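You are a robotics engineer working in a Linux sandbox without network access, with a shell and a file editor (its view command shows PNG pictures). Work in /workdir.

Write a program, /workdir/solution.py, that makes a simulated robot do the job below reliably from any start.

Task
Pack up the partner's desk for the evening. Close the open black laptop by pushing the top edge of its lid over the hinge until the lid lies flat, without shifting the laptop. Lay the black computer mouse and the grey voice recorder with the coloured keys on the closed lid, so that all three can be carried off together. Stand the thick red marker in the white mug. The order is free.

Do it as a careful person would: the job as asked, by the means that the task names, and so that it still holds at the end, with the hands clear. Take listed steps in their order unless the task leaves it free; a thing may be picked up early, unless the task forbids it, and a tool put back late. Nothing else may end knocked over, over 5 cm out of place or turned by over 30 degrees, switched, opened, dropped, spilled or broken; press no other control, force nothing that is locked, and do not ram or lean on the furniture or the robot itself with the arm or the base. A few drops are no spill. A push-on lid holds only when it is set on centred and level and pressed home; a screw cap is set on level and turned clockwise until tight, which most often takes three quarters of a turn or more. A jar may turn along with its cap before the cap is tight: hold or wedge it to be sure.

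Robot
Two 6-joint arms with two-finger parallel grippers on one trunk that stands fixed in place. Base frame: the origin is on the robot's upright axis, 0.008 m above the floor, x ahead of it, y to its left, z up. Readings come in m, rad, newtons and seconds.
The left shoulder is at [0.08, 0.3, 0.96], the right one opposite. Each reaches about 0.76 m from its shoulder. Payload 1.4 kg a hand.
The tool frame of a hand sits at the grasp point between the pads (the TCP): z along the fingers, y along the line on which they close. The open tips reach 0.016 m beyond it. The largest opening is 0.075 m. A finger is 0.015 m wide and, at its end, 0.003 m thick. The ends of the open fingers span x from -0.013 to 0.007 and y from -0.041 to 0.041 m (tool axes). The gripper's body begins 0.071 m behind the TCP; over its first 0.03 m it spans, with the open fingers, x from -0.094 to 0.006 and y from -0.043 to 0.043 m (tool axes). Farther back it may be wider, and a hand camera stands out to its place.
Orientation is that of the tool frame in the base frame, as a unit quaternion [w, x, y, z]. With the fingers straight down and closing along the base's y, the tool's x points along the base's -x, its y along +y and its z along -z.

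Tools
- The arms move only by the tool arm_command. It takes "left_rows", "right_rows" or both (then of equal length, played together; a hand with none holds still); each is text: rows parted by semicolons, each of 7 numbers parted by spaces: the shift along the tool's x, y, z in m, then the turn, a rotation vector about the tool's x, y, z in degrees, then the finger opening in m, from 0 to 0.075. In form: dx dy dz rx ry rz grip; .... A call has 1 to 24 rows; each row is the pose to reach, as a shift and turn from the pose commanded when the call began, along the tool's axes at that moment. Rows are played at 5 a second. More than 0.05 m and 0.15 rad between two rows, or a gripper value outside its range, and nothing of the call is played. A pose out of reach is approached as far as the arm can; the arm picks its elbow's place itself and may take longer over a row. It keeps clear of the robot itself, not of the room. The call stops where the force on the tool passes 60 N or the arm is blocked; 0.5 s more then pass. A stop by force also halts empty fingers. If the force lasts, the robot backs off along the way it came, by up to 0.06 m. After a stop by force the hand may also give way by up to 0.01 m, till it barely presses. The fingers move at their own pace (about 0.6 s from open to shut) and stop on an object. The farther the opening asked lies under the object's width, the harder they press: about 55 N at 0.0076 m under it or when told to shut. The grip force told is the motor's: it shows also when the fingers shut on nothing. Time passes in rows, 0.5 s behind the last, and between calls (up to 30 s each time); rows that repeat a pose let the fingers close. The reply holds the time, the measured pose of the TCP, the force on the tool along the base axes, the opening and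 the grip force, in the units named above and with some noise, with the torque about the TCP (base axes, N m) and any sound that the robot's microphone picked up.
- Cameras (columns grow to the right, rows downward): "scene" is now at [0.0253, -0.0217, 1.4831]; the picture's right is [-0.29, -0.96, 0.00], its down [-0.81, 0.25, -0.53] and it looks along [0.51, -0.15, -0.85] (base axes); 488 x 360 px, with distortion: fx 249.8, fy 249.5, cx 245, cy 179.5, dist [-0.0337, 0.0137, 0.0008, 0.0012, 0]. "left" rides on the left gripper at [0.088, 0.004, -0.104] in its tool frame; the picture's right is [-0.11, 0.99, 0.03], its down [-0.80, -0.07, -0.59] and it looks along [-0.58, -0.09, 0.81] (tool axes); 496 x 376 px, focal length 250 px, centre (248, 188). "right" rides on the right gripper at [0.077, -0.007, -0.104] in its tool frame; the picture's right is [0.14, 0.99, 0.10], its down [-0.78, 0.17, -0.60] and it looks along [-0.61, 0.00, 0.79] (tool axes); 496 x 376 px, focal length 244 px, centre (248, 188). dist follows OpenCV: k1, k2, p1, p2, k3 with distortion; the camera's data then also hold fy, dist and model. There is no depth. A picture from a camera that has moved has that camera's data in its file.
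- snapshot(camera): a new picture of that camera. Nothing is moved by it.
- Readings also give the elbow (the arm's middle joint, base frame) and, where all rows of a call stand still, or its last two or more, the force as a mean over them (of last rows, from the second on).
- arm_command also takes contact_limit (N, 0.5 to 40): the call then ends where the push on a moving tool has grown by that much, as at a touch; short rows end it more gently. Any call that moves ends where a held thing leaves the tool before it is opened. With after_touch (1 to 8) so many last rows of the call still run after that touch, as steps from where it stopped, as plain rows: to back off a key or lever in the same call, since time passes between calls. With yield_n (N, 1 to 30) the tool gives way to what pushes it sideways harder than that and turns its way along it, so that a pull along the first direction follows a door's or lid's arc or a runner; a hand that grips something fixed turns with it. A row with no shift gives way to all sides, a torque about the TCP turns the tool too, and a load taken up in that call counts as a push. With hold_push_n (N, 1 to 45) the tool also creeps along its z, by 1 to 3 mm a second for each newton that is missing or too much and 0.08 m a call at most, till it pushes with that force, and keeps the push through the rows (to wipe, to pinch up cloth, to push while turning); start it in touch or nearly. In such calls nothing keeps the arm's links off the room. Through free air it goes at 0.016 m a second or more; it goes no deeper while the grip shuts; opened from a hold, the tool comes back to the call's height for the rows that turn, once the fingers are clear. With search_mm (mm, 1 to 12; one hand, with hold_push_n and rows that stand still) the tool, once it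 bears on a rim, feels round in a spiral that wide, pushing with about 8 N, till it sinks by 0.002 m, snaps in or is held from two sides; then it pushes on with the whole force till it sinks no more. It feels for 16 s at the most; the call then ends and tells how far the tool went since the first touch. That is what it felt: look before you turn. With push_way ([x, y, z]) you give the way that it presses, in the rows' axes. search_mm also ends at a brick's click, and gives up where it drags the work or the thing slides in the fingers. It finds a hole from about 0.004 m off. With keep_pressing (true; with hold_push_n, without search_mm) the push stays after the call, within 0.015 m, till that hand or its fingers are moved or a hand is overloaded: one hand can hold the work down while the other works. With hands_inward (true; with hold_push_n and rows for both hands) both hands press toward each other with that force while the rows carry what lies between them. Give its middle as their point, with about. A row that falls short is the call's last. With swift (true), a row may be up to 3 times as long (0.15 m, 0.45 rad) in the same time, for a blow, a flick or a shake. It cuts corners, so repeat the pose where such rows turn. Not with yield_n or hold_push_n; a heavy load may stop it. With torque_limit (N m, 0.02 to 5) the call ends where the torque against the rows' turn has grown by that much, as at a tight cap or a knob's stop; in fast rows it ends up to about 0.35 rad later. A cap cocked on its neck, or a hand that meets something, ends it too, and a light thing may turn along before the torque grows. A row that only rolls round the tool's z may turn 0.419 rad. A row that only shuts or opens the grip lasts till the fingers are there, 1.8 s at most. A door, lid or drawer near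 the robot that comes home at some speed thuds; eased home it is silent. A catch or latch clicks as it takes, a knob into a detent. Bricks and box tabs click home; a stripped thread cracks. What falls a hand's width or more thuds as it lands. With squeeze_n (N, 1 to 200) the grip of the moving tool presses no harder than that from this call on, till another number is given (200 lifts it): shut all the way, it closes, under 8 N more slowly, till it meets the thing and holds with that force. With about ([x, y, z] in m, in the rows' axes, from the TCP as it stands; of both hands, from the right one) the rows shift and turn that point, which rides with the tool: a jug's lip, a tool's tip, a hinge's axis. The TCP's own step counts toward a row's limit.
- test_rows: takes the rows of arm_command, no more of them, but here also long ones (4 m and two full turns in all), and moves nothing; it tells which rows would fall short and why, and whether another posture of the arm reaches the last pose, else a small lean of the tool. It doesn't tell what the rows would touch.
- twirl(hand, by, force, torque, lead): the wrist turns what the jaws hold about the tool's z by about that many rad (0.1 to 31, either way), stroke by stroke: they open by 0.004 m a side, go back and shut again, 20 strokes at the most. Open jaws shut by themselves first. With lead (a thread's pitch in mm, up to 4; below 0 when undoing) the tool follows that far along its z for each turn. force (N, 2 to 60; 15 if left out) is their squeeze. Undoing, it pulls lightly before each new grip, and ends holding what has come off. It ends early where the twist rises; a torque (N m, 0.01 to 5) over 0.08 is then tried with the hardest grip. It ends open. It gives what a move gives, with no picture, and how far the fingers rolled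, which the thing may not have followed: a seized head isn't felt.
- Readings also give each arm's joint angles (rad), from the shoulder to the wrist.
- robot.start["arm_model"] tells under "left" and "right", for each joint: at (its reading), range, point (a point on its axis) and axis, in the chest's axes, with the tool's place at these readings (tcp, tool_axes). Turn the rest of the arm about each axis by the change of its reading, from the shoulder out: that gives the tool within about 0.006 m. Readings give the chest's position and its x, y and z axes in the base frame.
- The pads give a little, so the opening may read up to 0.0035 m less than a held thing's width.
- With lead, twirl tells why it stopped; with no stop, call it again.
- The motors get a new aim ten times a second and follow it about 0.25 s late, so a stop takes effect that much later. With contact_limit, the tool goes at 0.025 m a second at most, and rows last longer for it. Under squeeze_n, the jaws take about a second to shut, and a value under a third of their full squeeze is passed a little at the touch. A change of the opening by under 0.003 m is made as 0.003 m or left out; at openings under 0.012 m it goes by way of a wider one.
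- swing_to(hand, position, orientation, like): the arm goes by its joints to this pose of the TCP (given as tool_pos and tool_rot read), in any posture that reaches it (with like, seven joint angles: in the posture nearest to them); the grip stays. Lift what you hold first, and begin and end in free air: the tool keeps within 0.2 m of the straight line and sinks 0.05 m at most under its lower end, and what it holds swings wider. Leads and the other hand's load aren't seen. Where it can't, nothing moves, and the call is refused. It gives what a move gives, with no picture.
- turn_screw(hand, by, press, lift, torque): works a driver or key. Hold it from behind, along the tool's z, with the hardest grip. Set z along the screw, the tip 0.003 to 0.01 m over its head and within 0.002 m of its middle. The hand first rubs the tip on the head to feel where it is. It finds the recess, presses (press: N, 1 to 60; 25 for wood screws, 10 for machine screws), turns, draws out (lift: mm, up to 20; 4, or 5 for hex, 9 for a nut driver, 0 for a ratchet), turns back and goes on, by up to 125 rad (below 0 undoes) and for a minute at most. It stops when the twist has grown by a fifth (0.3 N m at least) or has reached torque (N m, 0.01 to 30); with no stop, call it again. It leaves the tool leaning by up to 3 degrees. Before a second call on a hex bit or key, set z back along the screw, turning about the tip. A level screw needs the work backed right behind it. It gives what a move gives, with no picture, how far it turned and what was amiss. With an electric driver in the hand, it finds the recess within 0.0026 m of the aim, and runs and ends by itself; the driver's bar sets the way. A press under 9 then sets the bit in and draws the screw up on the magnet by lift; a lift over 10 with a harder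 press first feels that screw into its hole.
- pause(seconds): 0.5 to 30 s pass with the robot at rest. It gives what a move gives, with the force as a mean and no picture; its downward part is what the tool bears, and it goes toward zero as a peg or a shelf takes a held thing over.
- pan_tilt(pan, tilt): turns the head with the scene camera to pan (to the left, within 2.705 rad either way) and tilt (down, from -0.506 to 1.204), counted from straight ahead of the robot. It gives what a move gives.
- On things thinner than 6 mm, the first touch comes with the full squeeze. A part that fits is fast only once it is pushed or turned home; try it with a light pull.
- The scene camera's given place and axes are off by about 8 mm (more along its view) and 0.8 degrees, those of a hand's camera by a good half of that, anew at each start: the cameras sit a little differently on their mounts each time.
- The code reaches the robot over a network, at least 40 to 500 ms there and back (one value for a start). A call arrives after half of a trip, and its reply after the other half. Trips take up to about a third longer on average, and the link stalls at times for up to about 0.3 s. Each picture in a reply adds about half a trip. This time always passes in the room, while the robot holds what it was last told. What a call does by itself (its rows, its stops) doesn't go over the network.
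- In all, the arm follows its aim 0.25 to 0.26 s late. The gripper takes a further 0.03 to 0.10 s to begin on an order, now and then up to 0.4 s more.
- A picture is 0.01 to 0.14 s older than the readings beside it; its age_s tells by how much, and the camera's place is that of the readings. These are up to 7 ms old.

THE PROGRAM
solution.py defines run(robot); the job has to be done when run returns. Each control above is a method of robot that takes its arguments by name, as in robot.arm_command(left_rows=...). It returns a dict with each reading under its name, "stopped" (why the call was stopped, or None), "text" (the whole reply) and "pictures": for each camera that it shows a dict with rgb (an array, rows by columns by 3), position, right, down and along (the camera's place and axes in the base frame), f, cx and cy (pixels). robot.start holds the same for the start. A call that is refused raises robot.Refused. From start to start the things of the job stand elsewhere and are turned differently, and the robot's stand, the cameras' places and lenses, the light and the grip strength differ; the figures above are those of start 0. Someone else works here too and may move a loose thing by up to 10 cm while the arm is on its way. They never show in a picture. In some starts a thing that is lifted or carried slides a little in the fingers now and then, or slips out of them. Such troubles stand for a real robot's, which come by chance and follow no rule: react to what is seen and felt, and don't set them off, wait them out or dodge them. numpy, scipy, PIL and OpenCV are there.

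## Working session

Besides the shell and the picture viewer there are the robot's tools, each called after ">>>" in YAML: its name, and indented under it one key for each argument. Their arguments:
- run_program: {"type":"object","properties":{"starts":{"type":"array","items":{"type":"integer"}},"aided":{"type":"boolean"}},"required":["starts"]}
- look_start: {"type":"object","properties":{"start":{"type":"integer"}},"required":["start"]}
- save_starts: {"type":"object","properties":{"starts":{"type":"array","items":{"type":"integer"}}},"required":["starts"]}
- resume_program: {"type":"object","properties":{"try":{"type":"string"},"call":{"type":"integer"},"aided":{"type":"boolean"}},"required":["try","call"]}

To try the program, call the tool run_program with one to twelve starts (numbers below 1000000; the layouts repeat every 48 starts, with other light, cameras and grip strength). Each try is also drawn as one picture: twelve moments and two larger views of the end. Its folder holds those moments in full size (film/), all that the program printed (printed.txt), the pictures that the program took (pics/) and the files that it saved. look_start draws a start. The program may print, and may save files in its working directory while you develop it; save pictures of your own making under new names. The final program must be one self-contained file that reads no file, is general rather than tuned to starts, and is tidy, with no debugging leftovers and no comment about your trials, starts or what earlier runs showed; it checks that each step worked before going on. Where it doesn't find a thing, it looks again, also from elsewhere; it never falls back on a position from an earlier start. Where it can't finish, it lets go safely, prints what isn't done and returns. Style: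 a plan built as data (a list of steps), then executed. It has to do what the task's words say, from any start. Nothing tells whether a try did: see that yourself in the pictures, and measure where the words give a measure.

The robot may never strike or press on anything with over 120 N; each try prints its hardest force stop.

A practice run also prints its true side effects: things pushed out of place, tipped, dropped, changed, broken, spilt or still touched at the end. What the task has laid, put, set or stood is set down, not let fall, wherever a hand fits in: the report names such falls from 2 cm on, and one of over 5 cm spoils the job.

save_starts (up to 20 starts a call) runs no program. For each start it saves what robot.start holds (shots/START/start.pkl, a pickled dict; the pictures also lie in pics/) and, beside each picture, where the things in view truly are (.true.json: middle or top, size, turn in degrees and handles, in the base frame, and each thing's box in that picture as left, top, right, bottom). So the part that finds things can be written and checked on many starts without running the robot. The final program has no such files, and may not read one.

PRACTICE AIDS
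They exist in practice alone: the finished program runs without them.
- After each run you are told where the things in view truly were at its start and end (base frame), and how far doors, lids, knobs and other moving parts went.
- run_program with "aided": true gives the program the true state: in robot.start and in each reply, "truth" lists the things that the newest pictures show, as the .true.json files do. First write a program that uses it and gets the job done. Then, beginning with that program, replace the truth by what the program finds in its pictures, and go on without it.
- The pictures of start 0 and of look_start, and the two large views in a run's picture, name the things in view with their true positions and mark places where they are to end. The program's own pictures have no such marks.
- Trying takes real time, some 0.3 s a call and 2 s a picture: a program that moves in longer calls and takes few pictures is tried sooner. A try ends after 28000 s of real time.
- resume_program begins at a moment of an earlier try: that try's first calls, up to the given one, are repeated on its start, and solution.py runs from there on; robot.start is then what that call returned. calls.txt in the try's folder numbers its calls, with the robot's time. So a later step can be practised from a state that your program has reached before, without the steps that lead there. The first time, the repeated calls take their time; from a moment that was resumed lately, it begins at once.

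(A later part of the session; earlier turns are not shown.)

```bash
cd /workdir; cat dev/parts/50_planning.py
```

```text
# ---------------------------------------------------------------- planning

OPENINGS = {"mouse": OPEN, "recorder": OPEN, "marker": 0.05}
# Opened wider than this, the fingers have a slot at their roots in which the lid's edge can jam.
STRADDLE = 0.067
TIP_GAP = 0.003
RELAY_COST = 2.5
OVER_MUG = (SIZES["mug"][2] + 0.025) * UP
# Where the laptop's base may be held, forward and sideways from its middle: on the palm rest, or else by its sides.
HOLD_SPOTS = [((0.055, 0.075), (-0.135, -0.08, 0.08, 0.135)), ((0.0, 0.015, 0.03, 0.045), (-0.16, 0.16))]


@dataclass
class Grasp:
    """The tool's pose in the axes of a thing, which are counted from one of its ends; and where the thing is to go.

    The thing is lifted unless the grasp drags it, and is between the fingers unless they press on its top.
    """

    arm: Arm
    end: int
    pos: np.ndarray
    rot: np.ndarray
    foot: np.ndarray = None
    yaw: float = None
    drags: bool = False
    on_top: bool = False

    def tool(self, foot, axes):
        return foot + axes @ self.pos, axes @ self.rot

    def on(self, thing):
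        return self.tool(thing.foot, frame(thing.yaw + self.end * np.pi))

    def load(self, thing):
        """Points of the held thing in the tool's axes."""
        return (thing.underside() - self.pos) @ self.rot


def hover_height(thing):
    return thing.size[2] + 0.02


def holds(thing, tilts, leans, shifts):
    """Ways to take a thing across its width: tool positions and axes in the thing's frame, and their costs."""
    tilt, lean, shift = grid(np.radians(tilts), np.radians(leans), shifts).T
    rot = Rotation.from_euler("YX", np.column_stack([-tilt, lean])).as_matrix() @ FINGERS_DOWN
    tips = carry(finger_points(thing.size[1], FINGER[:2]), np.zeros((len(rot), 3)), rot)
    pos = rot[..., 2] * (TIP_GAP - tips[..., 2].min(axis=1) - thing.size[2] / 2)[:, None] / rot[:, 2:, 2]
    pos += np.outer(shift, [1.0, 0.0, 0.0]) + thing.size * UP / 2
    spare = OPENINGS[thing.name] - thing.size[1] - 2 * np.abs(lean) * thing.size[2]
    return pos, rot, (tilt / 0.9) ** 2 + (lean / 0.14) ** 2 + np.where((spare < 0) & (lean != 0), np.inf, 0.0)


def pose_cost(arm, pos, rot, opening, solids, floor, lift):
    """The cost of tool poses that are come down to from lift above; infinite where that cannot be done."""
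    angles, cost = arm.strain(pos, rot)
    cost = np.maximum(cost, arm.strain(pos + lift * UP, rot)[1])
    able = np.isfinite(cost)
    points, radii = arm.spheres(angles[able], opening)
    above = (points[..., 2] - radii)[:, len(finger_points(opening, FINGER[:2])):].min(axis=1) - floor
    cost[able] += 4 * shortfall(clearance(points, radii, solids), 0.002, 0.025) + 2 * shortfall(above, 0.006, 0.02)
    return cost


def hold_costs(arm, thing, ways, feet, yaws, solids):
    """The cost of each way to hold the thing (last axis) where it lies at each of the feet and yaws."""
    pos, rot, _ = ways
    axes = frame(yaws)
    return pose_cost(arm, carry(pos, feet, axes), axes[:, None] @ rot, OPENINGS[thing.name], solids,
                     feet[:, 2].max(initial=0.0), hover_height(thing))


def pick_costs(world, arm, thing, ways):
    """The cost of each way to take the thing, from either end; it is higher for ways like those that have failed."""
    yaws = thing.yaw + np.array([0.0, np.pi])
    costs = hold_costs(arm, thing, ways, np.array([thing.foot] * 2), yaws, world.obstacles(thing)) + ways[2]
    for direction in world.vain_directions(thing):
        costs += 3 * ramp(direction @ frame(yaws) @ ways[1][..., 2].T, np.cos(30 * DEG), np.cos(10 * DEG))
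    return costs


def is_handy(world, arms, thing):
    """Whether the thing is so easy to take where it lies that drawing it elsewhere would gain nothing."""
    ways = holds(thing, [-15, 0, 15], [0], [0.0])
    return min(pick_costs(world, arm, thing, ways).min() for arm in arms) < 1


def brink(world, points):
    """A cost, from 0 to 1, for bearing down near or beyond the desk's edge."""
    return ramp(world.inset(points), 0.08, -0.01) ** 2


def berths(world, thing, spots, turns, on_lid):
    """Feet and yaws at which the thing would lie free, with their costs; the second half is the first, reversed."""
    index, yaws = grid(range(len(spots)), world.laptop.yaw + np.arange(turns) * np.pi / turns).T
    feet = spots[index.astype(int)]
    outline = carry(thing.underside(), feet, frame(yaws))
    solids = world.solids(thing.name, *(["laptop"] if on_lid else []))
    cost = 2 * shortfall(clearance(outline + 0.01 * UP, 0.0, solids), 0.015, 0.045) + 2 * brink(world, feet)
    if on_lid:
        cost += 4 * shortfall(world.laptop.margin(outline).min(axis=1), 0.012, 0.05)
    free = np.isfinite(cost)
    return np.tile(feet[free], (2, 1)), np.concatenate([yaws[free], yaws[free] + np.pi]), np.tile(cost[free], 2)


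def lid_spots(world):
    local = grid(np.linspace(-0.075, 0.075, 7), np.linspace(-0.125, 0.125, 11), [Laptop.SHUT_HEIGHT])
    return carry(local, world.laptop.foot, frame(world.laptop.yaw))


def lid_costs(world, arms, thing, ways):
    """Berths on the lid, and the cost of laying the thing there: by arm, berth and way to hold it."""
    feet, yaws, cost = berths(world, thing, lid_spots(world), 12, True)
    solids = world.solids(thing.name, "laptop")
    return feet, yaws, np.array([hold_costs(arm, thing, ways, feet, yaws, solids) + cost[:, None] for arm in arms])


def crowding(world, arms, thing, feet, yaws, follower):
    """For each berth of the thing, the cost of the best berth that it leaves to the thing that follows."""
    ways = holds(follower, [0, 20, 40], [0], [0.0])
    other_feet, other_yaws, costs = lid_costs(world, arms, follower, ways)
    costs = (costs + ways[2]).min(axis=(0, 2)).reshape(2, -1).min(axis=0)
    span = replace(follower, size=follower.size + [0.0, 0.02, 0.0]).underside()
    outlines = carry(span, other_feet, frame(other_yaws))[:len(costs)] + 0.01 * UP
    gaps = [clearance(outlines, 0.0, replace(thing, foot=foot, yaw=yaw).solids()) for foot, yaw in zip(feet, yaws)]
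    return np.minimum((costs + 2 * shortfall(np.array(gaps), 0.02, 0.045)).min(axis=1), 10.0)


def plan_transfer(world, arms, thing):
    """The grasp for the next move of a thing toward the lid, where it leaves room for the one to follow; or None.

    Where no single grasp serves at both ends, the thing is first laid down on a bare patch of the desk.
    """
    follower = next((other for name, other in world.things.items()
                     if name in {"mouse", "recorder"} - {thing.name} and not world.is_raised(other)), None)
    ways = holds(thing, np.arange(-30, 50, 7.5), [-12, -6, 0, 6, 12], [0.0])
    picks = np.array([pick_costs(world, arm, thing, ways) for arm in arms])
    useful = picks.min(axis=(0, 1)) < picks.min() + 2 * RELAY_COST
    if not useful.any():
        return None
    ways, picks = tuple(part[useful] for part in ways), picks[..., useful]
    feet, yaws, costs = lid_costs(world, arms, thing, ways)
    if follower and len(feet):
        costs += crowding(world, arms, thing, feet, yaws, follower)[:, None]
    if (costs + picks.min(axis=1)[:, None]).min(initial=np.inf) > picks.min() + RELAY_COST:
        later = holds(thing, [0, 20, 40], [0], [0.0])
        lid_feet, lid_yaws, ends = lid_costs(world, arms, thing, later)
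        if follower and len(lid_feet):
            ends += crowding(world, arms, thing, lid_feet, lid_yaws, follower)[:, None]
        ends = ends.min(axis=1, initial=np.inf) + later[2]
        stops, stop_yaws, stop_cost = berths(world, thing, world.bare, 6, False)
        solids = world.solids(thing.name)
        onward = np.array([hold_costs(arm, thing, later, stops, stop_yaws, solids) for arm in arms]) + ends[:, None]
        stop_cost += np.tile(onward.min(axis=(0, 2)).reshape(2, -1).min(axis=0), 2)
        stop_cost += RELAY_COST + np.linalg.norm(stops - thing.foot, axis=1)
        best = np.argsort(stop_cost)[:200]
        stops, stop_yaws, stop_cost = stops[best], stop_yaws[best], stop_cost[best]
        relays = np.array([hold_costs(arm, thing, ways, stops, stop_yaws, solids) for arm in arms])
        feet, yaws = np.concatenate([feet, stops]), np.concatenate([yaws, stop_yaws])
        costs = np.concatenate([costs, relays + stop_cost[:, None]], axis=1)
    costs = costs + picks.min(axis=1)[:, None]
    if not np.isfinite(costs).any():
        return None
    hand, berth, way = np.unravel_index(costs.argmin(), costs.shape)
    end = picks[hand, :, way].argmin()
    DEBUG('transfer cost', costs.min(), 'pick', picks[hand, end, way], 'best pick', picks.min())
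    return Grasp(arms[hand], end, ways[0][way], ways[1][way], feet[berth], yaws[berth])


def top_touches(arm, thing, shift):
    """Tool poses with the shut fingertips on a thing, just past its crest or clear of its keys; and their costs."""
    axes = frame(thing.yaw)
    share = [0.22, 0.0, 1.0] if thing.name == "recorder" else UP - [0.14, 0.08, 0.0] * unit(shift @ axes)
    spot = thing.foot + axes @ (thing.size * share)
    pitch, side, roll = grid(np.radians(np.arange(10, 91, 2.5)), [-0.4, 0.0, 0.4], np.linspace(-1.6, 1.6, 9)).T
    rot = aimed(arm, spot, pitch, side, roll)
    return spot - rot @ TIP, rot, 6 * ~tips_grip(UP, rot, 1) - pitch + side ** 2 + 0.05 * roll ** 2


def end_nips(thing):
    """Tool poses in which a flat hand has one end of a thing between its fingers, askew if need be; and their costs."""
    yaw, twist, tilt, short = grid(thing.yaw + np.array([0.0, np.pi]), np.radians(np.arange(-40, 41, 5)),
                                   np.radians(np.arange(30, 61, 2.5)), [0.0, 0.01, 0.02]).T
    rot = Rotation.from_euler("ZY", np.column_stack([yaw + twist, -tilt])).as_matrix() @ FINGERS_DOWN
    spots = thing.foot + thing.size * UP / 2 - short[:, None] * heading(yaw)
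    return spots - rot @ TIP, rot, (twist / 0.3) ** 2 + (short / 0.02) ** 2


def plan_drag(world, arms, thing, on_top):
    """How a hand draws a thing along to where it is better grasped, by its top or else by its end; or None."""
    far, way = grid([0.03, 0.05, 0.07, 0.1, 0.13, 0.16], np.radians(np.arange(0, 360, 15))).T
    shifts, solids, axes = far[:, None] * heading(way), world.obstacles(thing), frame(thing.yaw)
    feet = thing.foot + shifts
    gaps = clearance(thing.outline() + np.linspace(0, shifts, 9)[..., None, :], 0.0, solids)
    ways = holds(thing, [-15, 0, 15, 30, 42], [-6, 0, 6], [0.0])
    later = np.min([hold_costs(arm, thing, ways, feet, np.full(len(feet), thing.yaw + end), solids) + ways[2]
                    for arm in arms for end in (0.0, np.pi)], axis=(0, 2))
    reach = np.min([np.linalg.norm(feet - arm.kin.base, axis=1) for arm in arms], axis=0)
    costs = np.minimum(later, 8.0) + 8 * far + 16 * np.maximum(reach - 0.55, 0)
    costs += 4 * shortfall(gaps[1:].min(axis=0), min(gaps[0, 0], 0.004) - 0.001, 0.025)
    if not world.is_raised(thing):
        costs += 20 * (np.linalg.norm(feet[:, None] - world.bare, axis=-1).min(axis=1, initial=1.0) > 0.03)
    for shift in shifts[np.argsort(costs)[:min(np.isfinite(costs).sum(), 20)]]:
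        options = []
        for arm in arms:
            pos, rot, cost = top_touches(arm, thing, shift) if on_top else end_nips(thing)
            opening = 0.0 if on_top else OPEN
            cost += np.max([pose_cost(arm, pos + share * shift, rot, opening, solids, thing.foot[2], 0.03)
                            for share in (0.0, 0.5, 1.0)], axis=0)
            options.append((cost.min(), arm, pos[cost.argmin()], rot[cost.argmin()]))
        cost, arm, pos, rot = min(options, key=lambda option: option[0])
        if np.isfinite(cost):
            DEBUG('drag cost', cost, costs.min(), 'pitch', round(np.arcsin(-rot[2, 2]) / DEG), 'shift', np.round(shift[:2] * 1000), 'twist', round(np.arcsin((axes.T @ rot)[0, 1]) / DEG), on_top)
            return Grasp(arm, 0, (pos - thing.foot) @ axes, axes.T @ rot, thing.foot + shift, drags=True, on_top=on_top)
    return None


def vantage(world, grasp, thing, lift):
    """The way up from a grasp, slanting back along the fingers if there is room, so that the camera sees the thing."""
    pos, rot = grasp.on(thing)
    back = -rot[:, 2] * (1 - UP) / max(-rot[2, 2], 0.6)
    spots = pos + lift * (UP + np.outer([1.0, 0.5, 0.0], back))
    costs = pose_cost(grasp.arm, spots, np.array([rot] * 3), OPEN, world.obstacles(thing), thing.foot[2], 0.0)
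    return spots[np.argmin(np.minimum(costs + [0.0, 1.0, 3.0], [30.0, 29.0, 28.0]))] - pos


def in_sight(points, radii, head, spots):
    """How far spheres stay from hiding the spots from the head, measured on the spots' level."""
    stretch = (spots[..., None, 2] - head[2]) / (points[..., 2] - head[2])
    aside = np.linalg.norm(head + (points - head) * stretch[..., None] - spots[..., None, :], axis=-1)
    return (aside - radii * stretch).min(axis=-1)


def plan_touch(world, arm, head):
    """A pose with the shut fingertips on bare desk near the laptop, in plain view of the head's camera; or None."""
    spots = world.bare[clearance(world.bare[:, None], 0.0, world.solids()) > 0.07]
    index, pitch, roll = grid(range(len(spots)), np.radians([66, 78, 90]), [-1.6, -0.8, 0.0, 0.8, 1.6]).reshape(-1, 3).T
    spots = spots[index.astype(int)]
    rot = aimed(arm, spots, pitch, 0.0, roll)
    costs = pose_cost(arm, spots - rot @ TIP, rot, 0.0, [], world.desk, 0.06)
    spots, rot, costs = (part[costs < 1] for part in (spots, rot, costs))
    points, radii = arm.spheres(arm.kin.solve(spots - rot @ TIP, rot)[0], 0.0)
    costs += 3 * shortfall(clearance(points, radii, world.solids()), 0.05, 0.09)
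    fingers = len(finger_points(0.0))
    costs += 4 * shortfall(in_sight(points[:, fingers:], radii[fingers:], head, spots), 0.025, 0.075)
    costs += 3 * np.linalg.norm(spots - world.laptop.foot, axis=1)
    if not np.isfinite(costs).any():
        return None
    best = costs.argmin()
    DEBUG('touch cost', arm.side, costs[best], spots[best][:2], 'pitch', round(np.arcsin(-rot[best][2, 2]) / DEG))
    return spots[best] - rot[best] @ TIP, rot[best]


def plan_lookout(world, arm, target):
    """A raised posture from which the hand's camera sees the target beyond its fingertips."""
    yaw = np.arctan2(*(target - arm.kin.base)[1::-1])
    postures = grid(yaw + np.linspace(-0.6, 0.6, 7), np.linspace(-1.9, -0.7, 7), np.linspace(0.7, 2.1, 8),
                    [1.0, 1.35], [-0.4, 0.0, 0.4], [-1.4, 0.0, 1.4])
    pos, rot = arm.kin.pose(postures)
    rays = ((target - pos)[:, None] @ rot)[:, 0] - arm.lens
    points, radii = arm.spheres(postures, 0.0)
    gaps = np.minimum(clearance(points, radii, world.solids()), pos[:, 2] - world.desk - 0.1)
    costs = arm.strain(pos, rot)[1] + shortfall(gaps, 0.05, 0.1) + np.abs(np.linalg.norm(rays, axis=1) - 0.42)
    return postures[np.argmin(costs + np.linalg.norm(unit(rays) - unit([-0.5, 0.0, 1.0]), axis=1))]


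def standing_poses(mug, marker):
    """Frames of a marker that stands in the mug with its front end up, and their costs."""
< truncated lines 272-322 >
....abs(up[-1] - down[-1]).max() / 0.07)))
        pos[:, 2] = np.linspace(pos[0, 2], pos[-1, 2], len(pos))
        path = np.vstack([up[:-1], arm.within_reach(pos, rot), down[-2::-1]])
        pos, rot = arm.kin.pose(path)
        points, radii = arm.spheres(path, arm.width)
        points = np.concatenate([points, carry(load, pos, rot)], axis=1) - DROOP * UP
        radii = np.r_[radii, np.full(len(load), -0.008)]
        gap = np.minimum(clearance(points, radii, solids), (points[..., 2] - radii).min(axis=1) - world.desk)
        way = np.r_[0.0, np.cumsum(np.linalg.norm(np.diff(pos, axis=0), axis=1))]
        wanted = np.minimum(0.035, np.minimum(gap[0] + 0.15 * way, gap[-1] + 0.15 * (way[-1] - way)) - 0.008)
        excess = (gap - wanted).min()
        if excess >= 0:
            return path
        if excess > best_excess + 0.002 and gap.min() >= min(0.005, gap[0], gap[-1]) - 0.002:
            best, best_excess = path, excess
    if best is None:
        raise Setback(f"no clear way for the {arm.side} arm")
    return best


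def way_out(world, arm):
    """The level shift of the hand after which it can rise most freely."""
    pos, rot = arm.kin.pose(arm.aim)
    far, way = grid([0.0, 0.03, 0.06, 0.1, 0.15], np.radians(np.arange(0, 360, 15))).T
    shifts = far[:, None] * heading(way)
    level = pos + np.linspace(shifts / 4, shifts, 4)
    path = np.concatenate([level, np.linspace(level[-1], level[-1] + 0.18 * UP, 7)])
    gaps = np.minimum(clearance(*arm.spheres(arm.within_reach(path, rot), arm.width), world.solids()), 0.04)
    able = (far == 0) | (arm.kin.solve(level[-1], rot)[1] > 0)
    return shifts[np.where(able, gaps.min(axis=0) + gaps[4:].min(axis=0) - 0.1 * far, -1.0).argmax()]


def aimed(arm, target, pitch, side, roll):
    """Tool axes for the given wrist angles, with the arm turned so that the fingertips meet the target."""
    angles = np.stack(np.broadcast_arrays(0.0, 0.0, 0.0, pitch, side, roll), axis=-1)
    rot = arm.kin.pose(angles)[1]
    offset = target - arm.kin.base
    aside = (rot @ (TIP - arm.kin.wrist_in_tool))[..., 1] / np.hypot(offset[..., 0], offset[..., 1])
    return frame(np.arctan2(offset[..., 1], offset[..., 0]) - np.arcsin(np.clip(aside, -1, 1))) @ rot


def tips_grip(free, rot, caution):
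    """Whether shut fingertips grip a surface: end on or on their side they do, on their smooth bevel they skid."""
    x, y, z = np.moveaxis(np.abs(free[..., None, :] @ rot)[..., 0, :], -1, 0)
    return (z > 0.83 + 0.04 * caution) | ((y > 0.78 + 0.04 * caution) & (x < 0.3))


def cramp(arm, postures, forces):
    """A cost for pushes whose aim, which lies beyond the touch, comes so near the trunk that it is cut short."""
    aims = postures + (arm.kin.levers(postures)[0] @ forces[..., None])[..., 0] / STIFFNESS
    return 4 * shortfall(clearance(*arm.spheres(aims, 0.0), [TRUNK]), -0.1, 0.03)


def lid_contact(laptop, angle, edge, rot, caution, opening):
    """Where the shut fingers, or the one of the open fingers that is behind the lid, bear at a point of its top edge.

    Fingers that reach over the edge bear on it with their side, the others with their tips just inside it.
    Gives the tool's position, the direction in which it comes free, and the angle between the fingers and the lid.
    """
    radial, along, back = laptop.lid_axes(angle).T
    edge = edge + back * laptop.LID / 2
    free = unit(np.cross(along, rot[..., 2]))
    onward = np.cross(free, along)
    slant = np.arctan2(dot(free, radial), dot(free, back))
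    overlap = np.interp(slant, [0.0, 0.6], [0.034 - 0.007 * caution, 0.048 + 0.003 * caution])[:, None]
    sections = interp1d(FINGER[:, 0], FINGER, axis=0)(np.linspace(FINGER[0, 0], FINGER[4, 0], 12))
    shape, mirror = finger_points(opening, sections), np.ones((len(rot), 1, 3))
    if opening:
        overlap = np.minimum(overlap, opening / np.tan(np.clip(slant, 0.1, 1.1))[:, None] + 0.006 * caution)
        shape[:, 1] = np.maximum(shape[:, 1], opening / 2)
        mirror[:, 0, 1] = np.sign(dot(rot[..., 1], free))
    points = carry(shape, -rot @ TIP, rot * mirror)
    depths = np.where(dot(points, onward[:, None]) > -overlap, dot(points, free[:, None]), 1.0)
    bearing = depths.min(axis=1)[:, None] * free - overlap * onward
    lowest_tip = dot(points[:, :4], back).min(axis=1)
    over = lowest_tip > dot(bearing, back)
    taper = (depths[:, :4].min(axis=1) - depths.min(axis=1)) / overlap[:, 0]
    slant = over * np.maximum(slant + taper, 0)
    with_side = edge - bearing - 0.012 * np.sin(slant)[:, None] ** 2 * free
    with_tip = edge - overlap * radial - lowest_tip[:, None] * back
    return np.where(over[:, None], with_side, with_tip) - rot @ TIP, np.where(over[:, None], free, back), slant


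@dataclass
class BaseHold:
    """An arm's posture with its fingertips on the laptop's base, and the lid's angle at which it must leave."""

    cost: float
    arm: Arm
    posture: np.ndarray
    until: float
    force: float
    lever: float
    grip: float


@dataclass
class LidPush:
    """An arm's postures above the lid's top edge, behind it and along its arc, with the push's lean to the hinge."""

    cost: float
    arm: Arm
    above: np.ndarray
    behind: np.ndarray
    arc: np.ndarray
    path: np.ndarray
    leans: np.ndarray
    hold: BaseHold
    opening: float


def hinge_capacity(laptop, angle, leans, most, held=0.0, lever=0.0, grip=0.0):
    """The stiffest hinge (N at the edge) that pushes of at most so much turn before the laptop slides or tips."""
    weight, friction = 11.0, 0.33
    ahead, down = np.sin(angle - leans), np.cos(angle - leans)
    height, behind = laptop.HINGE[2] + laptop.LENGTH * np.sin(angle), laptop.LENGTH * (1 - np.cos(angle))
    sliding = (np.abs(ahead) - friction * down) / (friction * (weight + held) + grip * held)
    tipping = (ahead * height - down * behind) / (weight * 0.15 + held * lever)
    worst = (np.maximum(sliding, 0) ** 4 + np.maximum(tipping, 0) ** 4 + most ** -4.0) ** 0.25
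    return np.maximum(np.cos(leans), 0) / worst


def plan_base_hold(world, arm, forwards, place, caution):
    """How an arm holds the laptop down between its keys and its front, leaning away from the lid; or None."""
    laptop = world.laptop
    forward, pitch, side, roll = grid(forwards, np.radians(np.arange(15, 91, 3)), np.linspace(-0.8, 0.8, 9),
                                      np.linspace(-1.6, 1.6, 9)).T
    spots = carry(np.outer(forward, [1, 0, 0]) + [0.0, place, laptop.BASE], laptop.foot, frame(laptop.yaw))
    rot = aimed(arm, spots, pitch, side, roll)
    costs = pose_cost(arm, spots - rot @ TIP, rot, 0.0, world.solids("laptop"), world.desk + laptop.BASE, 0.03)
    costs += 0.1 * side ** 2 + 0.03 * roll ** 2 + 15 * forward + 5 * abs(place)
    spots, rot, forward, costs = (part[np.isfinite(costs)] for part in (spots, rot, forward, costs))
    if not len(costs):
        return None
    pos = spots - rot @ TIP
    postures = arm.within_reach(np.array([pos, pos + 0.015 * UP]), rot)
    grip = np.where(tips_grip(UP, rot, caution), 0.55, 0.0)
    ways = -UP - np.outer(grip, heading(laptop.yaw))
    force = 0.92 * arm.most_force(postures[0], ways[:, None])[:, 0]
    costs += cramp(arm, postures[0], 20 * ways)
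    points, radii = arm.spheres(postures, 0.0)
    costs += (15 / force) ** 2
    overhead = Solid(laptop.foot + frame(laptop.yaw) @ [0.03, place, 0.35], np.eye(3), 0.15 * UP)
    costs += shortfall(clearance(points[0], radii, [overhead]), -0.05, 0.16) * 3
    until, free = np.full(len(pos), np.inf), np.ones(len(pos), bool)
    for angle in np.arange(laptop.angle - 12 * DEG, 36 * DEG, -4 * DEG):
        free &= clearance(points, radii, replace(laptop, angle=angle).solids()[1:]).min(axis=0) > 0.022
        until[free] = angle
    capacity = np.minimum(hinge_capacity(laptop, laptop.angle, 50 * DEG, 40.0, force, laptop.DEPTH / 2 - forward, grip),
                          hinge_capacity(laptop, np.minimum(until, 2.0), 24 * DEG, 40.0))
    costs += 2 * until + 3 * (24 / (capacity + 6)) ** 3 - grip
    best = costs.argmin()
    if np.isfinite(costs[best]):
        return BaseHold(costs[best], arm, postures[0, best], until[best], force[best],
                        laptop.DEPTH / 2 - forward[best], grip[best])
    return None


def cheapest_path(states, costs):
    """Of the states at each stage, those that make the cheapest smooth path, and its cost."""
    total, trail = costs[0], []
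    for before, after, cost in zip(states, states[1:], costs[1:]):
        steps = total[:, None] + 4 * ((before[:, None] - after) ** 2).sum(axis=-1)
        trail.append(steps.argmin(axis=0))
        total = steps.min(axis=0) + cost
    picks = [total.argmin()]
    for choices in trail[::-1]:
        picks.insert(0, choices[picks[0]])
    return picks, total.min() / len(costs)


def looseness(angle, hold):
    """From 0 to 1, how much it is left to the pushing hand to keep the laptop in place by bearing on the lid's edge."""
    return ramp(angle, 48 * DEG, 70 * DEG) * (hold is None)


def plan_lid_push(world, arm, place, hold, caution, opening=0.0):
    """The best way to push the lid shut at a place along its top edge, or None.

    Open fingers straddle the edge and so reach farther round it; they only bring the lid well over its hinge.
    """
    laptop, stages = world.laptop, []
    wrists = grid(np.radians(np.arange(99, 2, -3.0)), np.linspace(-0.8, 0.8, 9), np.linspace(-1.6, 1.6, 9))
    fingers = len(finger_points(0.0, FINGER[:4]))
    end = max(hold.until if hold else 0.0, laptop.angle - 32 * DEG if opening else 0.0)
    berth = 0.015 if opening else 0.035
    arc = np.linspace(laptop.angle, end, 2 + int((laptop.angle - end) / (7 * DEG)))
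    for angle in arc:
        radial, along, back = laptop.lid_axes(angle).T
        edge = laptop.hinge + laptop.LENGTH * radial + place * along
        rot = aimed(arm, edge, *wrists.T)
        pos, free, slant = lid_contact(laptop, angle, edge, rot, caution, opening)
        postures, cost = arm.strain(pos, rot)
        if not stages:
            cost = np.maximum(cost, arm.strain(pos + berth * free, rot)[1])
        if opening:
            tips = carry(grid([0.0], [-opening / 2, opening / 2], TIP[2:]), pos, rot)
            cost += shortfall(dot(edge - tips, back).max(axis=1), -0.018 - 0.006 * caution, 0.02)
            cost += 3 * shortfall(np.abs(dot(rot[..., 1], free)), 0.9, 1.0)
        cost += 10 * shortfall(np.linalg.norm(np.cross(along, rot[..., 2]), axis=-1), 0.6, 0.9)
        able = np.isfinite(cost)
        if not able.any():
            return None
        postures, rot, free, slant = postures[able], rot[able], free[able], slant[able]
        cost = 0.2 * cost[able] + wrists[able] ** 2 @ [0.0, 0.05, 0.02]
        points, radii = arm.spheres(postures, opening)
        gap = np.minimum(clearance(points, radii, world.solids("laptop")),
                         clearance(points[:, fingers:], radii[fingers:], replace(laptop, angle=angle).solids()) + 0.02)
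        held = (hold.force, hold.lever, hold.grip) if hold else ()
        if hold:
            others, other_radii = hold.arm.spheres(hold.posture, 0.0)
            apart = np.linalg.norm(points[:, radii > 0.01, None] - others[other_radii > 0.01], axis=-1)
            gap = np.minimum(gap, apart.min(axis=(1, 2)) - 0.14 - 0.008 * caution)
        loose = looseness(angle, hold)
        grip = np.where(slant > 0, 36 - 8 * max(caution, 1.5 * loose), 24 * tips_grip(free, rot, caution)) * DEG
        leans = slant[:, None] + np.outer(grip, np.linspace(-1, 1, 7))
        ways = -np.cos(leans)[..., None] * back - np.sin(leans)[..., None] * radial
        capacity = hinge_capacity(laptop, angle, leans, arm.most_force(postures, ways), *held)
        cost += 3 * shortfall(gap, -0.02, 0.04) + (24 / (capacity.max(axis=1) + 6)) ** 3
        cost += 6 * loose * (1 - dot(rot[..., 1], along) ** 2) + 0.8 * len(arc) * ramp(slant, 50 * DEG, 90 * DEG) ** 2
        chosen = np.arange(len(leans)), capacity.argmax(axis=1)
        cost += cramp(arm, postures, 20 * ways[chosen]) + 0.15 * (grip < 10 * DEG)
        leans = np.maximum(leans[chosen], 0.0)
        best = np.argsort(cost)[:400]
        stages.append([part[best] for part in (wrists[able], cost, postures, free, leans)])
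    states, costs, *parts = zip(*stages)
    picks, cost = cheapest_path(states, costs)
    if not np.isfinite(cost):
        return None
    forward = laptop.DEPTH / 2 - (hold.lever if hold else 0.0)
    cost += 2 * brink(world, laptop.foot + frame(laptop.yaw) @ [forward, place, 0.0])
    path, frees, leans = (np.array([stage[pick] for stage, pick in zip(part, picks)]) for part in parts)
    pos, rot = arm.kin.pose(path[0])
    behind = pos + berth * frees[0]
    top = laptop.hinge[2] + laptop.LENGTH * np.sin(laptop.angle)
    outward = unit(laptop.lid_axes(laptop.angle)[:, 0] - rot[:, 2]) if opening else UP
    lowest = carry(finger_points(opening, FINGER[:1]), behind, rot)[:, 2].min()
    above = behind + outward * max(top + 0.036 - lowest, 0.01) / outward[2]
    fine = np.linspace(laptop.angle, end, 8 * len(arc) - 7)
    path = interp1d(arc, path, axis=0)(fine)
    leans = np.minimum(interp1d(arc, leans)(fine), interp1d(arc, ndimage.minimum_filter1d(leans, 3) + 10 * DEG)(fine))
    leans = np.minimum(leans, (58 + 9 * looseness(fine, hold)) * DEG)
    return LidPush(cost, arm, *arm.within_reach(np.array([above, behind]), rot), fine, path, leans, hold, opening)


def lid_pushes(world, arms, caution):
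    """The pushes that can be made; where the other hand gets there, it holds the base in line with the push."""
    laptop, pushes = world.laptop, []
    for forwards, places in HOLD_SPOTS:
        for (arm, other), place in itertools.product((arms, arms[::-1]), places):
            hold = plan_base_hold(world, other, forwards, place, caution)
            leans_away = laptop.angle > 88 * DEG and dot(heading(laptop.yaw), unit(arm.kin.base - laptop.foot)) > 0.5
            pushes += [plan_lid_push(world, arm, np.clip(place, -0.135, 0.135), hold, caution, opening)
                       for opening in ([0.0, STRADDLE] if leans_away else [0.0]) if hold]
        if any(pushes):
            break
    else:
        pushes = [plan_lid_push(world, arm, place, None, caution) for arm in arms for place in (-0.13, 0.0, 0.13)]
    return list(filter(None, pushes))


def plan_shutting(world, arms, caution):
    """The push that shuts the lid; for an edge that is barely in reach, one that gets less far over it.

    The greater the caution, the less the push relies on friction.
    """
    for angle in world.laptop.angle - np.radians([0.0, 2.5, 5.0, 7.5]):
        pushes = lid_pushes(replace(world, laptop=replace(world.laptop, angle=max(angle, 0.0))), arms, caution)
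        if pushes:
            DEBUG('short', (world.laptop.angle - angle) / DEG)
            return min(pushes, key=lambda push: push.cost + (0.1 * push.hold.cost if push.hold else 0.0))
    raise Setback("the lid's top edge is out of reach")
```

```bash
cd /workdir; sed -n 268,325p dev/parts/50_planning.py; python3 - <<'E'
from PIL import Image
fs=['280','306','317','320','339']
W=Image.new('RGB',(3*480,2*480))
for i,f in enumerate(fs):
    m=Image.open('runs/060_start43852/pics/%s_scene.png'%f).convert('RGB').crop((130,60,250,180)).resize((480,480),Image.BICUBIC)
    W.paste(m,(480*(i%3),480*(i//3)))
W.save('/tmp/m.png')
E
```

```text
def standing_poses(mug, marker):
    """Frames of a marker that stands in the mug with its front end up, and their costs."""
    yaw, lean = grid(np.radians(np.arange(0, 360, 10)), np.radians([0, 8, 16])).T
    axes = frame(yaw) @ Rotation.from_euler("Y", lean[:, None] - np.pi / 2).as_matrix()
    middle = mug.foot + UP * (0.008 + 0.045 * np.cos(lean))[:, None] + axes[..., 0] * (marker.size[0] / 2 - 0.045)
    return middle - axes[..., 2] * marker.size[2] / 2, axes, ((lean - 0.14) / 0.25) ** 2


def standing_costs(world, arm, marker, pos, rot):
    """The cost of each standing pose (first axis) with each way to hold the marker."""
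    feet, axes, cost = standing_poses(world.things["mug"], marker)
    return cost[:, None] + pose_cost(arm, carry(pos, feet, axes), axes[:, None] @ rot, 0.035,
                                     world.solids("marker"), world.desk, world.things["mug"].size[2] + 0.02)


def plan_marker_grasp(world, arms, marker):
    """A grasp near one end of the lying marker with which it can then be stood in the mug, or None."""
    pos, rot, cost = holds(marker, np.arange(-30, 50, 7.5), [-12, -6, 0, 6, 12], [-0.042, 0.042])
    ends = frame(np.pi * (pos[:, 0] < 0))
    ways = (ends @ pos[..., None])[..., 0], ends @ rot, cost
    picks = np.array([pick_costs(world, arm, marker, ways) for arm in arms])
    costs = picks + np.array([standing_costs(world, arm, marker, *ways[:2]).min(axis=0) for arm in arms])[:, None]
    if not np.isfinite(costs).any():
        return None
    hand, end, way = np.unravel_index(costs.argmin(), costs.shape)
    DEBUG('marker cost', costs.min(), 'pick', picks[hand, end, way])
    return Grasp(arms[hand], end, ways[0][way], ways[1][way])


def standoff(world, arm, pos, rot, head, radius):
    """The least shift of a hand from a pose over the mug that lets the head see that far round the mug's middle."""
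    far, way, rise = grid(np.linspace(0.0, 0.25, 11), np.radians(np.arange(0, 360, 30)), [0.0, 0.03]).T
    shifts = far[:, None] * heading(way) + np.outer(rise, UP)
    points, radii = arm.spheres(arm.within_reach(pos + shifts, rot), 0.02)
    sight = in_sight(points, radii, head, world.things["mug"].foot + SIZES["mug"][2] * UP)
    costs = far + rise + 5 * np.maximum(radius - sight, 0) + (clearance(points, radii, world.solids("marker")) < 0.01)
    return shifts[costs.argmin()]


def route(world, arm, goal, load=np.empty((0, 3)), ignore=()):
    """Postures that take the hand and the points of its load to the goal, rising or drawing in as little as may be."""
    solids = world.solids(*ignore) + arm.other.solids()
    postures = np.array([arm.aim, goal])
    ends, rots = arm.kin.pose(postures)
    reaches = np.linalg.norm((ends - arm.kin.base)[:, :2], axis=1)
    best, best_excess = None, -0.02
    rises = [0.0, 0.015, 0.03, 0.05, 0.08, 0.11, 0.15, 0.19, 0.24, 0.3, 0.36]
    for rise, tuck in sorted(grid(rises, [0.0, 0.1, 0.2]), key=sum):
        detours = (np.outer(np.maximum(ends[:, 2].min() + rise - ends[:, 2], 0), UP)
                   - np.maximum(reaches - max(reaches.max() - tuck, 0.3), 0)[:, None] * heading(postures[:, 0]))
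        up, down = (arm.within_reach(np.linspace(pos, pos + detour, 2 + int(np.linalg.norm(detour) / 0.03)), rot)
                    for pos, rot, detour in zip(ends, rots, detours))
        pos, rot = arm.kin.pose(np.linspace(up[-1], down[-1], 3 + int(np.abs(up[-1] - down[-1]).max() / 0.07)))
        pos[:, 2] = np.linspace(pos[0, 2], pos[-1, 2], len(pos))
        path = np.vstack([up[:-1], arm.within_reach(pos, rot), down[-2::-1]])
        pos, rot = arm.kin.pose(path)
```

View /tmp/m.png

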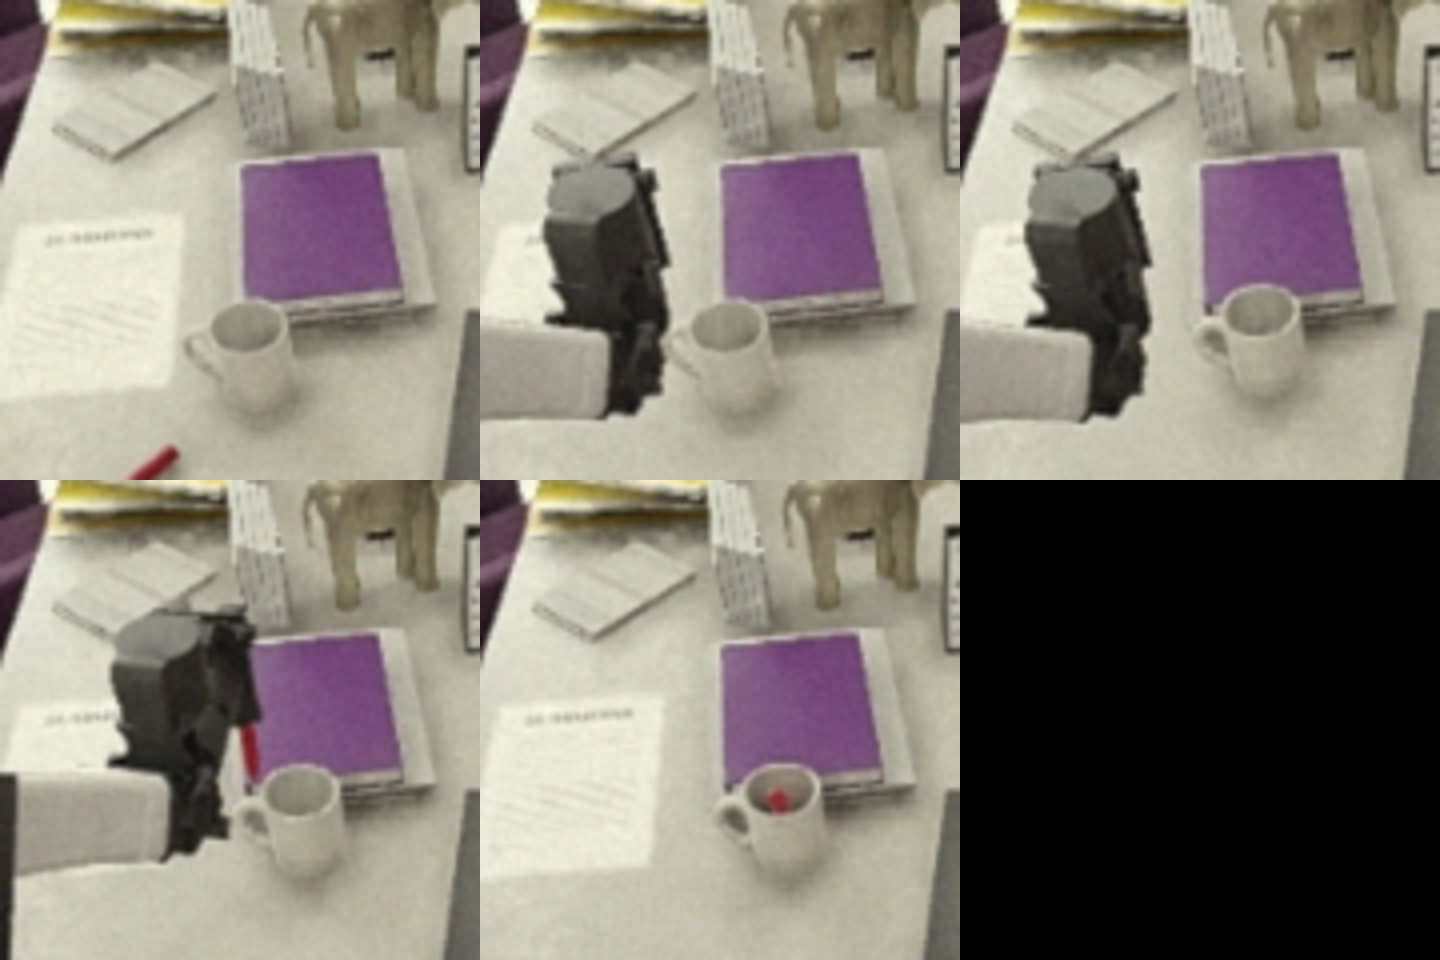

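```bash
cd /workdir; ls dev/parts; wc -l dev/parts/*; cat dev/parts/2*.py
```

```text
10_geometry.py
20_arm.py
30_world.py
40_vision.py
50_planning.py
60_steps.py
   147 dev/parts/10_geometry.py
   222 dev/parts/20_arm.py
   167 dev/parts/30_world.py
   402 dev/parts/40_vision.py
   593 dev/parts/50_planning.py
   448 dev/parts/60_steps.py
  1979 total


# ---------------------------------------------------------------- the arms

OPEN = 0.075
TIP = np.array([0.0, 0.0, 0.016])
FINGERS_DOWN = np.diag([-1.0, 1.0, -1.0])
FINGER_FRONT = 0.006
# Sections of a finger from its tip to its root: z, the x of its back, its thickness.
FINGER = np.array([[0.016, -0.006, 0.003], [0.0, -0.015, 0.007], [-0.02, -0.032, 0.012],
                   [-0.038, -0.058, 0.02], [-0.052, -0.094, 0.024], [-0.071, -0.094, 0.024]])
# The part of each joint's friction that is taken up in advance when the joint reverses (rad).
SLACK = np.array([0.003, 0.008, 0.008, 0.004, 0.004, 0.004])
# The most that the shoulder's aim may turn before the shoulder follows (rad).
MOST_PLAY = 0.05
# How far a rising tool hangs below its aim (m).
DROOP = 0.016
# The torque with which each joint pulls toward its aim (N m per rad).
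STIFFNESS = np.array([80.0, 80.0, 80.0, 10.0, 10.0, 10.0])
# How far the tool may lag behind its aim before the arm counts as blocked (m, rad).
MOST_LAG, MOST_SWING = 0.205, 0.545


def finger_points(opening, sections=FINGER):
    return np.vstack([grid(np.linspace(back, FINGER_FRONT, 2 + int(-back / 0.035)),
                           [-opening / 2 - thickness, opening / 2 + thickness], [z])
                      for z, back, thickness in sections])


class Arm:
    """One arm: its readings, the pose it was last told to take, its shape and its moves."""

    def __init__(self, robot, side):
        self.robot, self.side, self.reply, self.other = robot, side, robot.start, None
        self.kin = Kinematics(robot.start["arm_model"][side], np.array(robot.start["chest position"]))
        self.aim = self.angles
        self.way = np.zeros(6)
        self.grip = OPEN
        self.lens = self.rot.T @ (robot.start["pictures"][side]["position"] - self.pos)
        self.rest = np.array([0.7 * np.sign(self.kin.base[1]), -1.9, 1.85, 1.35, 0.0, 0.0])

    @property
    def pos(self):
        return np.array(self.reply[self.side + "_tool_pos"])

    @property
    def rot(self):
        return Rotation.from_quat(np.roll(self.reply[self.side + "_tool_rot"], -1)).as_matrix()

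    @property
    def width(self):
        return self.reply[self.side + "_width"]

    @property
    def angles(self):
        return self.kin.solve(self.pos, self.rot)[0]

    @property
    def push(self):
        """The force with which the tool pushes, told by how far the joints lag behind their aim."""
        levers = self.kin.levers(self.angles)[0] / (STIFFNESS * SLACK)[:, None]
        return np.linalg.lstsq(levers, (self.aim - self.angles) / SLACK, rcond=None)[0]

    @property
    def stiffness(self):
        """The force for each metre that the tool is kept from its aim."""
        levers = self.kin.levers(self.angles)[0]
        return np.linalg.inv(levers.T / STIFFNESS @ levers + 0.001 * np.eye(3))

    def spheres(self, angles, opening):
        """Middles and radii of spheres that cover the fingers, hand, camera, wrist and forearm."""
        pos, rot = self.kin.pose(angles)
        _, elbow, knuckle, wrist = np.moveaxis(self.kin.chain(angles), -2, 0)
        motor = np.array([self.kin.wrist_in_tool[0], 0.0, -0.12])
        camera = self.lens + [0.005, 0.0, -0.008]
        across = heading(angles[..., 0] + np.pi / 2)
        crest = wrist - 0.04 * np.cross(across, unit(wrist - knuckle))
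        crook = elbow - 0.06 * np.cross(across, unit(knuckle - elbow))
        forearm = [crook + share * (knuckle - crook) for share in (0.25, 0.5, 0.75, 1.0)]
        parts = [(carry(finger_points(opening), pos, rot), 0.0),
                 (carry(grid([-0.09, -0.044, 0.002], [-0.04, 0.0, 0.04], [-0.075, -0.1]), pos, rot), 0.004),
                 (carry(np.linspace(motor, camera, 6)[2:5], pos, rot), 0.005),
                 (carry(camera[None], pos, rot), 0.016),
                 (carry(motor[None], pos, rot), 0.032),
                 (np.stack([wrist, crest, elbow] + forearm, axis=-2), 0.04)]
        return (np.concatenate([points for points, _ in parts], axis=-2),
                np.concatenate([np.full(points.shape[-2], radius) for points, radius in parts]))

    def solids(self):
        """The hand and forearm as they stand, with a margin."""
        points, radii = self.spheres(self.angles, self.width)
        stout = radii > 0.01
        return [Solid(point, np.eye(3), radius * UP, radius)
                for point, radius in zip([self.pos, *points[stout]], np.r_[0.02, radii[stout]] + 0.02)]

    def most_force(self, angles, ways):
        """The greatest force that the joints can give along each way (last but one axis)."""
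        levers, axes = self.kin.levers(angles)
        lags = ways @ np.swapaxes(levers, -1, -2) / STIFFNESS
        shift, swing = np.linalg.norm([lags @ levers, lags @ axes], axis=-1)
        room = np.where(lags > 0, (self.kin.high - angles)[..., None, :], (angles - self.kin.low)[..., None, :])
        to_stop = (np.abs(lags) / np.maximum(room - 0.02, 0.001)).max(axis=-1)
        return np.minimum(1 / np.max([shift / MOST_LAG, swing / MOST_SWING, to_stop], axis=0), 36.0)

    def strain(self, pos, rot):
        """Angles for tool poses, and a cost that grows toward the ends of the reach and of the joints."""
        angles, spare = self.kin.solve(pos, rot)
        room = np.minimum(angles - self.kin.low, self.kin.high - angles)
        room[..., 4] -= 0.2
        return angles, 2 * shortfall(spare, 0.002, 0.025) + 2 * shortfall(room.min(axis=-1), 0.05, 0.25)

    def within_reach(self, pos, rot):
        """Angles for tool poses, each drawn in toward the shoulder as far as it needs."""
        for _ in range(3):
            angles, spare = self.kin.solve(pos, rot)
            pos = pos - heading(angles[..., 0]) * np.maximum(0.001 - spare, 0)[..., None]
        return np.clip(self.kin.solve(pos, rot)[0], self.kin.low + 0.02, self.kin.high - 0.02)

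    def rows(self, postures):
        start, axes = self.kin.pose(self.aim)
        pos, rot = self.kin.pose(postures)
        table = np.column_stack([(pos - start) @ axes, turn_vector(axes.T @ rot) / DEG, np.full(len(pos), self.grip)])
        return "; ".join(" ".join(f"{value:.5f}" for value in row) for row in table)

    def follow(self, postures, pace=0.04, **options):
        """Moves through the postures, by at most pace metres a row."""
        path = [self.aim]
        for posture in postures:
            pos, rot = self.kin.pose(np.linspace(path[-1], posture, 9))
            shift = 8 * np.linalg.norm(np.diff(pos, axis=0), axis=1).max()
            swing = 8 * np.linalg.norm(turn_vector(np.swapaxes(rot[:-1], 1, 2) @ rot[1:]), axis=1).max()
            count = 1 + int(max(shift / pace, swing / 0.11, np.abs(posture - path[-1]).max() / 0.18))
            path.extend(np.linspace(path[-1], posture, count + 1)[1:])
        for step in np.diff(path, axis=0):
            self.way = np.clip(self.way + step / SLACK, -1, 1)
        for part in np.array_split(path[1:], 1 + (len(path) - 2) // 24):
            self.reply = self.other.reply = self.robot.arm_command(**{self.side + "_rows": self.rows(part)}, **options)
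            self.aim = part[-1]
            if self.reply["stopped"]:
                self.aim, self.other.aim = self.angles, self.other.angles
                raise Setback(self.reply["stopped"])
            if "out of reach" in self.reply["text"]:
                self.anchor()
                if np.linalg.norm(self.kin.pose(part[-1])[0] - self.pos) > 0.04:
                    raise Setback(f"the {self.side} arm did not get to where it was sent")

    def glide(self, shift, pace=0.02):
        """Moves in a straight line."""
        pos, rot = self.kin.pose(self.aim)
        shares = np.linspace(0, 1, 2 + int(np.linalg.norm(shift) / pace))[1:]
        self.follow([self.within_reach(pos + share * shift, rot) for share in shares])

    def rise(self, height):
        """Goes straight up by so much from where the tool is, however far beyond it the aim lay."""
        self.glide((self.pos - self.kin.pose(self.aim)[0] + height + DROOP) * UP)

    def settle(self, pos, rot, tolerance=0.002, rounds=4):
        """Brings the measured pose to a pose nearby, against sag and friction."""
        goal = self.within_reach(pos, rot)
        pos, rot = self.kin.pose(goal)
        for _ in range(rounds):
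            if np.linalg.norm(pos - self.pos) < tolerance and np.linalg.norm(turn_vector(rot.T @ self.rot)) < 0.02:
                return
            miss = goal - self.angles
            step = np.where(np.abs(miss) > 0.0015, miss + SLACK * (np.sign(miss) - self.way), 0.0)
            self.follow([self.within_reach(*self.kin.pose(self.aim + step))], pace=0.015)

    def bear(self, posture, force, extra=0 * UP, pace=0.02):
        """Aims so that the tool pushes at the posture; what the arm cannot give is taken off the extra first."""
        forces = np.vstack([np.linspace(force + extra, force, 10), np.linspace(force, 0 * UP, 50)])
        pos, rot = self.kin.pose(posture + forces @ self.kin.levers(posture)[0].T / STIFFNESS)
        shift, swing = np.linalg.norm([pos - self.pos, turn_vector(self.rot.T @ rot)], axis=-1)
        for aim in self.within_reach(pos, rot)[(shift < MOST_LAG) & (swing < MOST_SWING)][::6]:
            if self.may_aim(aim):
                self.follow([aim], pace)
                return

    def press(self, force):
        """Lets the robot's force control push for a moment; the aim is then unknown until the arm is anchored."""
        way = unit(force) @ self.kin.pose(self.aim)[1]
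        self.follow([self.aim] * 8, hold_push_n=float(np.linalg.norm(force)), push_way=way.tolist(), keep_pressing=True)

    def may_aim(self, posture):
        return "fall short" not in self.robot.test_rows(**{self.side + "_rows": self.rows(posture[None])})["text"]

    def relax(self):
        self.follow([self.within_reach(self.pos, self.rot)])

    def set_grip(self, opening, **options):
        self.grip = opening
        self.follow([self.aim] * 3, **options)

    def anchor(self):
        """Gives the robot a known aim again, from which later rows count."""
        angles = self.within_reach(self.pos, self.rot)
        pos, rot = self.kin.pose(angles)
        try:
            self.reply = self.robot.swing_to(hand=self.side, position=pos.tolist(),
                                             orientation=np.roll(Rotation.from_matrix(rot).as_quat(), 1).tolist(),
                                             like=self.kin.to_readings(angles).tolist())
        except self.robot.Refused:
            pass
        self.aim = angles

    def sink(self, goal, near=0.004):
        """Goes down toward the goal and past it until the tool bears; gives its height over the goal.

        The tool bears where it lags by more than the joints' play; by less, if it is near and has been sinking freely.
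        """
        lag, play = 0.0, MOST_PLAY * np.linalg.norm(goal - self.kin.base)
        least = play
        for _ in range(30):
            offset = self.pos - goal
            if lag > np.interp(offset[2] - near, [0.0, 0.012], [least, play]) or offset[2] < -0.035:
                break
            step = np.clip(offset[2] - near - 0.006, 0.005, 0.012)
            self.glide(-0.6 * (lag < 0.003) * np.clip(offset, -0.008, 0.008) * (1 - UP) - step * UP)
            sunk = offset[2] - (self.pos - goal)[2]
            lag = lag + step - sunk if sunk < 0.55 * step else 0.0
            least = 0.008 if sunk > 0.8 * step else least
            DEBUG('   sink', np.round((self.pos - goal) * 1000, 1), round(lag * 1000))
        return (self.pos - goal)[2]
```

```bash
cd /workdir/dev; cat build.py; ls *.py | tr '\n' ' '; python3 build.py dev
```

```text
import glob,sys,re
mode=sys.argv[1] if len(sys.argv)>1 else 'dev'
src=''.join(open(f).read() for f in sorted(glob.glob('/workdir/dev/parts/*.py')))
if mode=='final':
    src=''.join(l for l in src.splitlines(True) if not l.strip().startswith('DEBUG('))
    open('/workdir/solution.py','w').write(src)
else:
    src+=open('/workdir/dev/tail.py').read()
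    open('/workdir/dev/sol.py','w').write(src)
    for extra in sys.argv[2:]: src+=open(extra).read()
    open('/workdir/solution.py','w').write(src)
aims.py blocked.py build.py collect.py common.py desk_data.py desk_t.py desk_t2.py desk_t3.py desk_t4.py desk_t5.py desk_t6.py e1.py e2.py e3.py e4.py e5.py e6.py e7.py e8.py ed.py endm.py exp1.py exp2.py exp_drag.py exp_fric.py exp_fric2.py exp_fric3.py exp_leave.py exp_nip.py eyes_truth.py feas.py feas_lid.py final_051.py final_054.py final_060.py fl2.py force.py holdlog.py insp_data.py insp_t2.py insp_test.py kin.py lap_stat.py lap_stat2.py lap_stat3.py lapmove.py lidlog.py ll2.py mont.py nohold.py offs.py only_lid.py ov.py ov2.py sh1.py shape.py sol.py stiff.py straddle.py t1.py t2.py t3.py t32.py t4.py tail.py trk.py truth.py tug_map.py vdata.py vt1.py vt10.py vt11.py vt2.py vt3.py vt4.py vt5.py vt6.py vt7.py vt8.py vt9.py 
```

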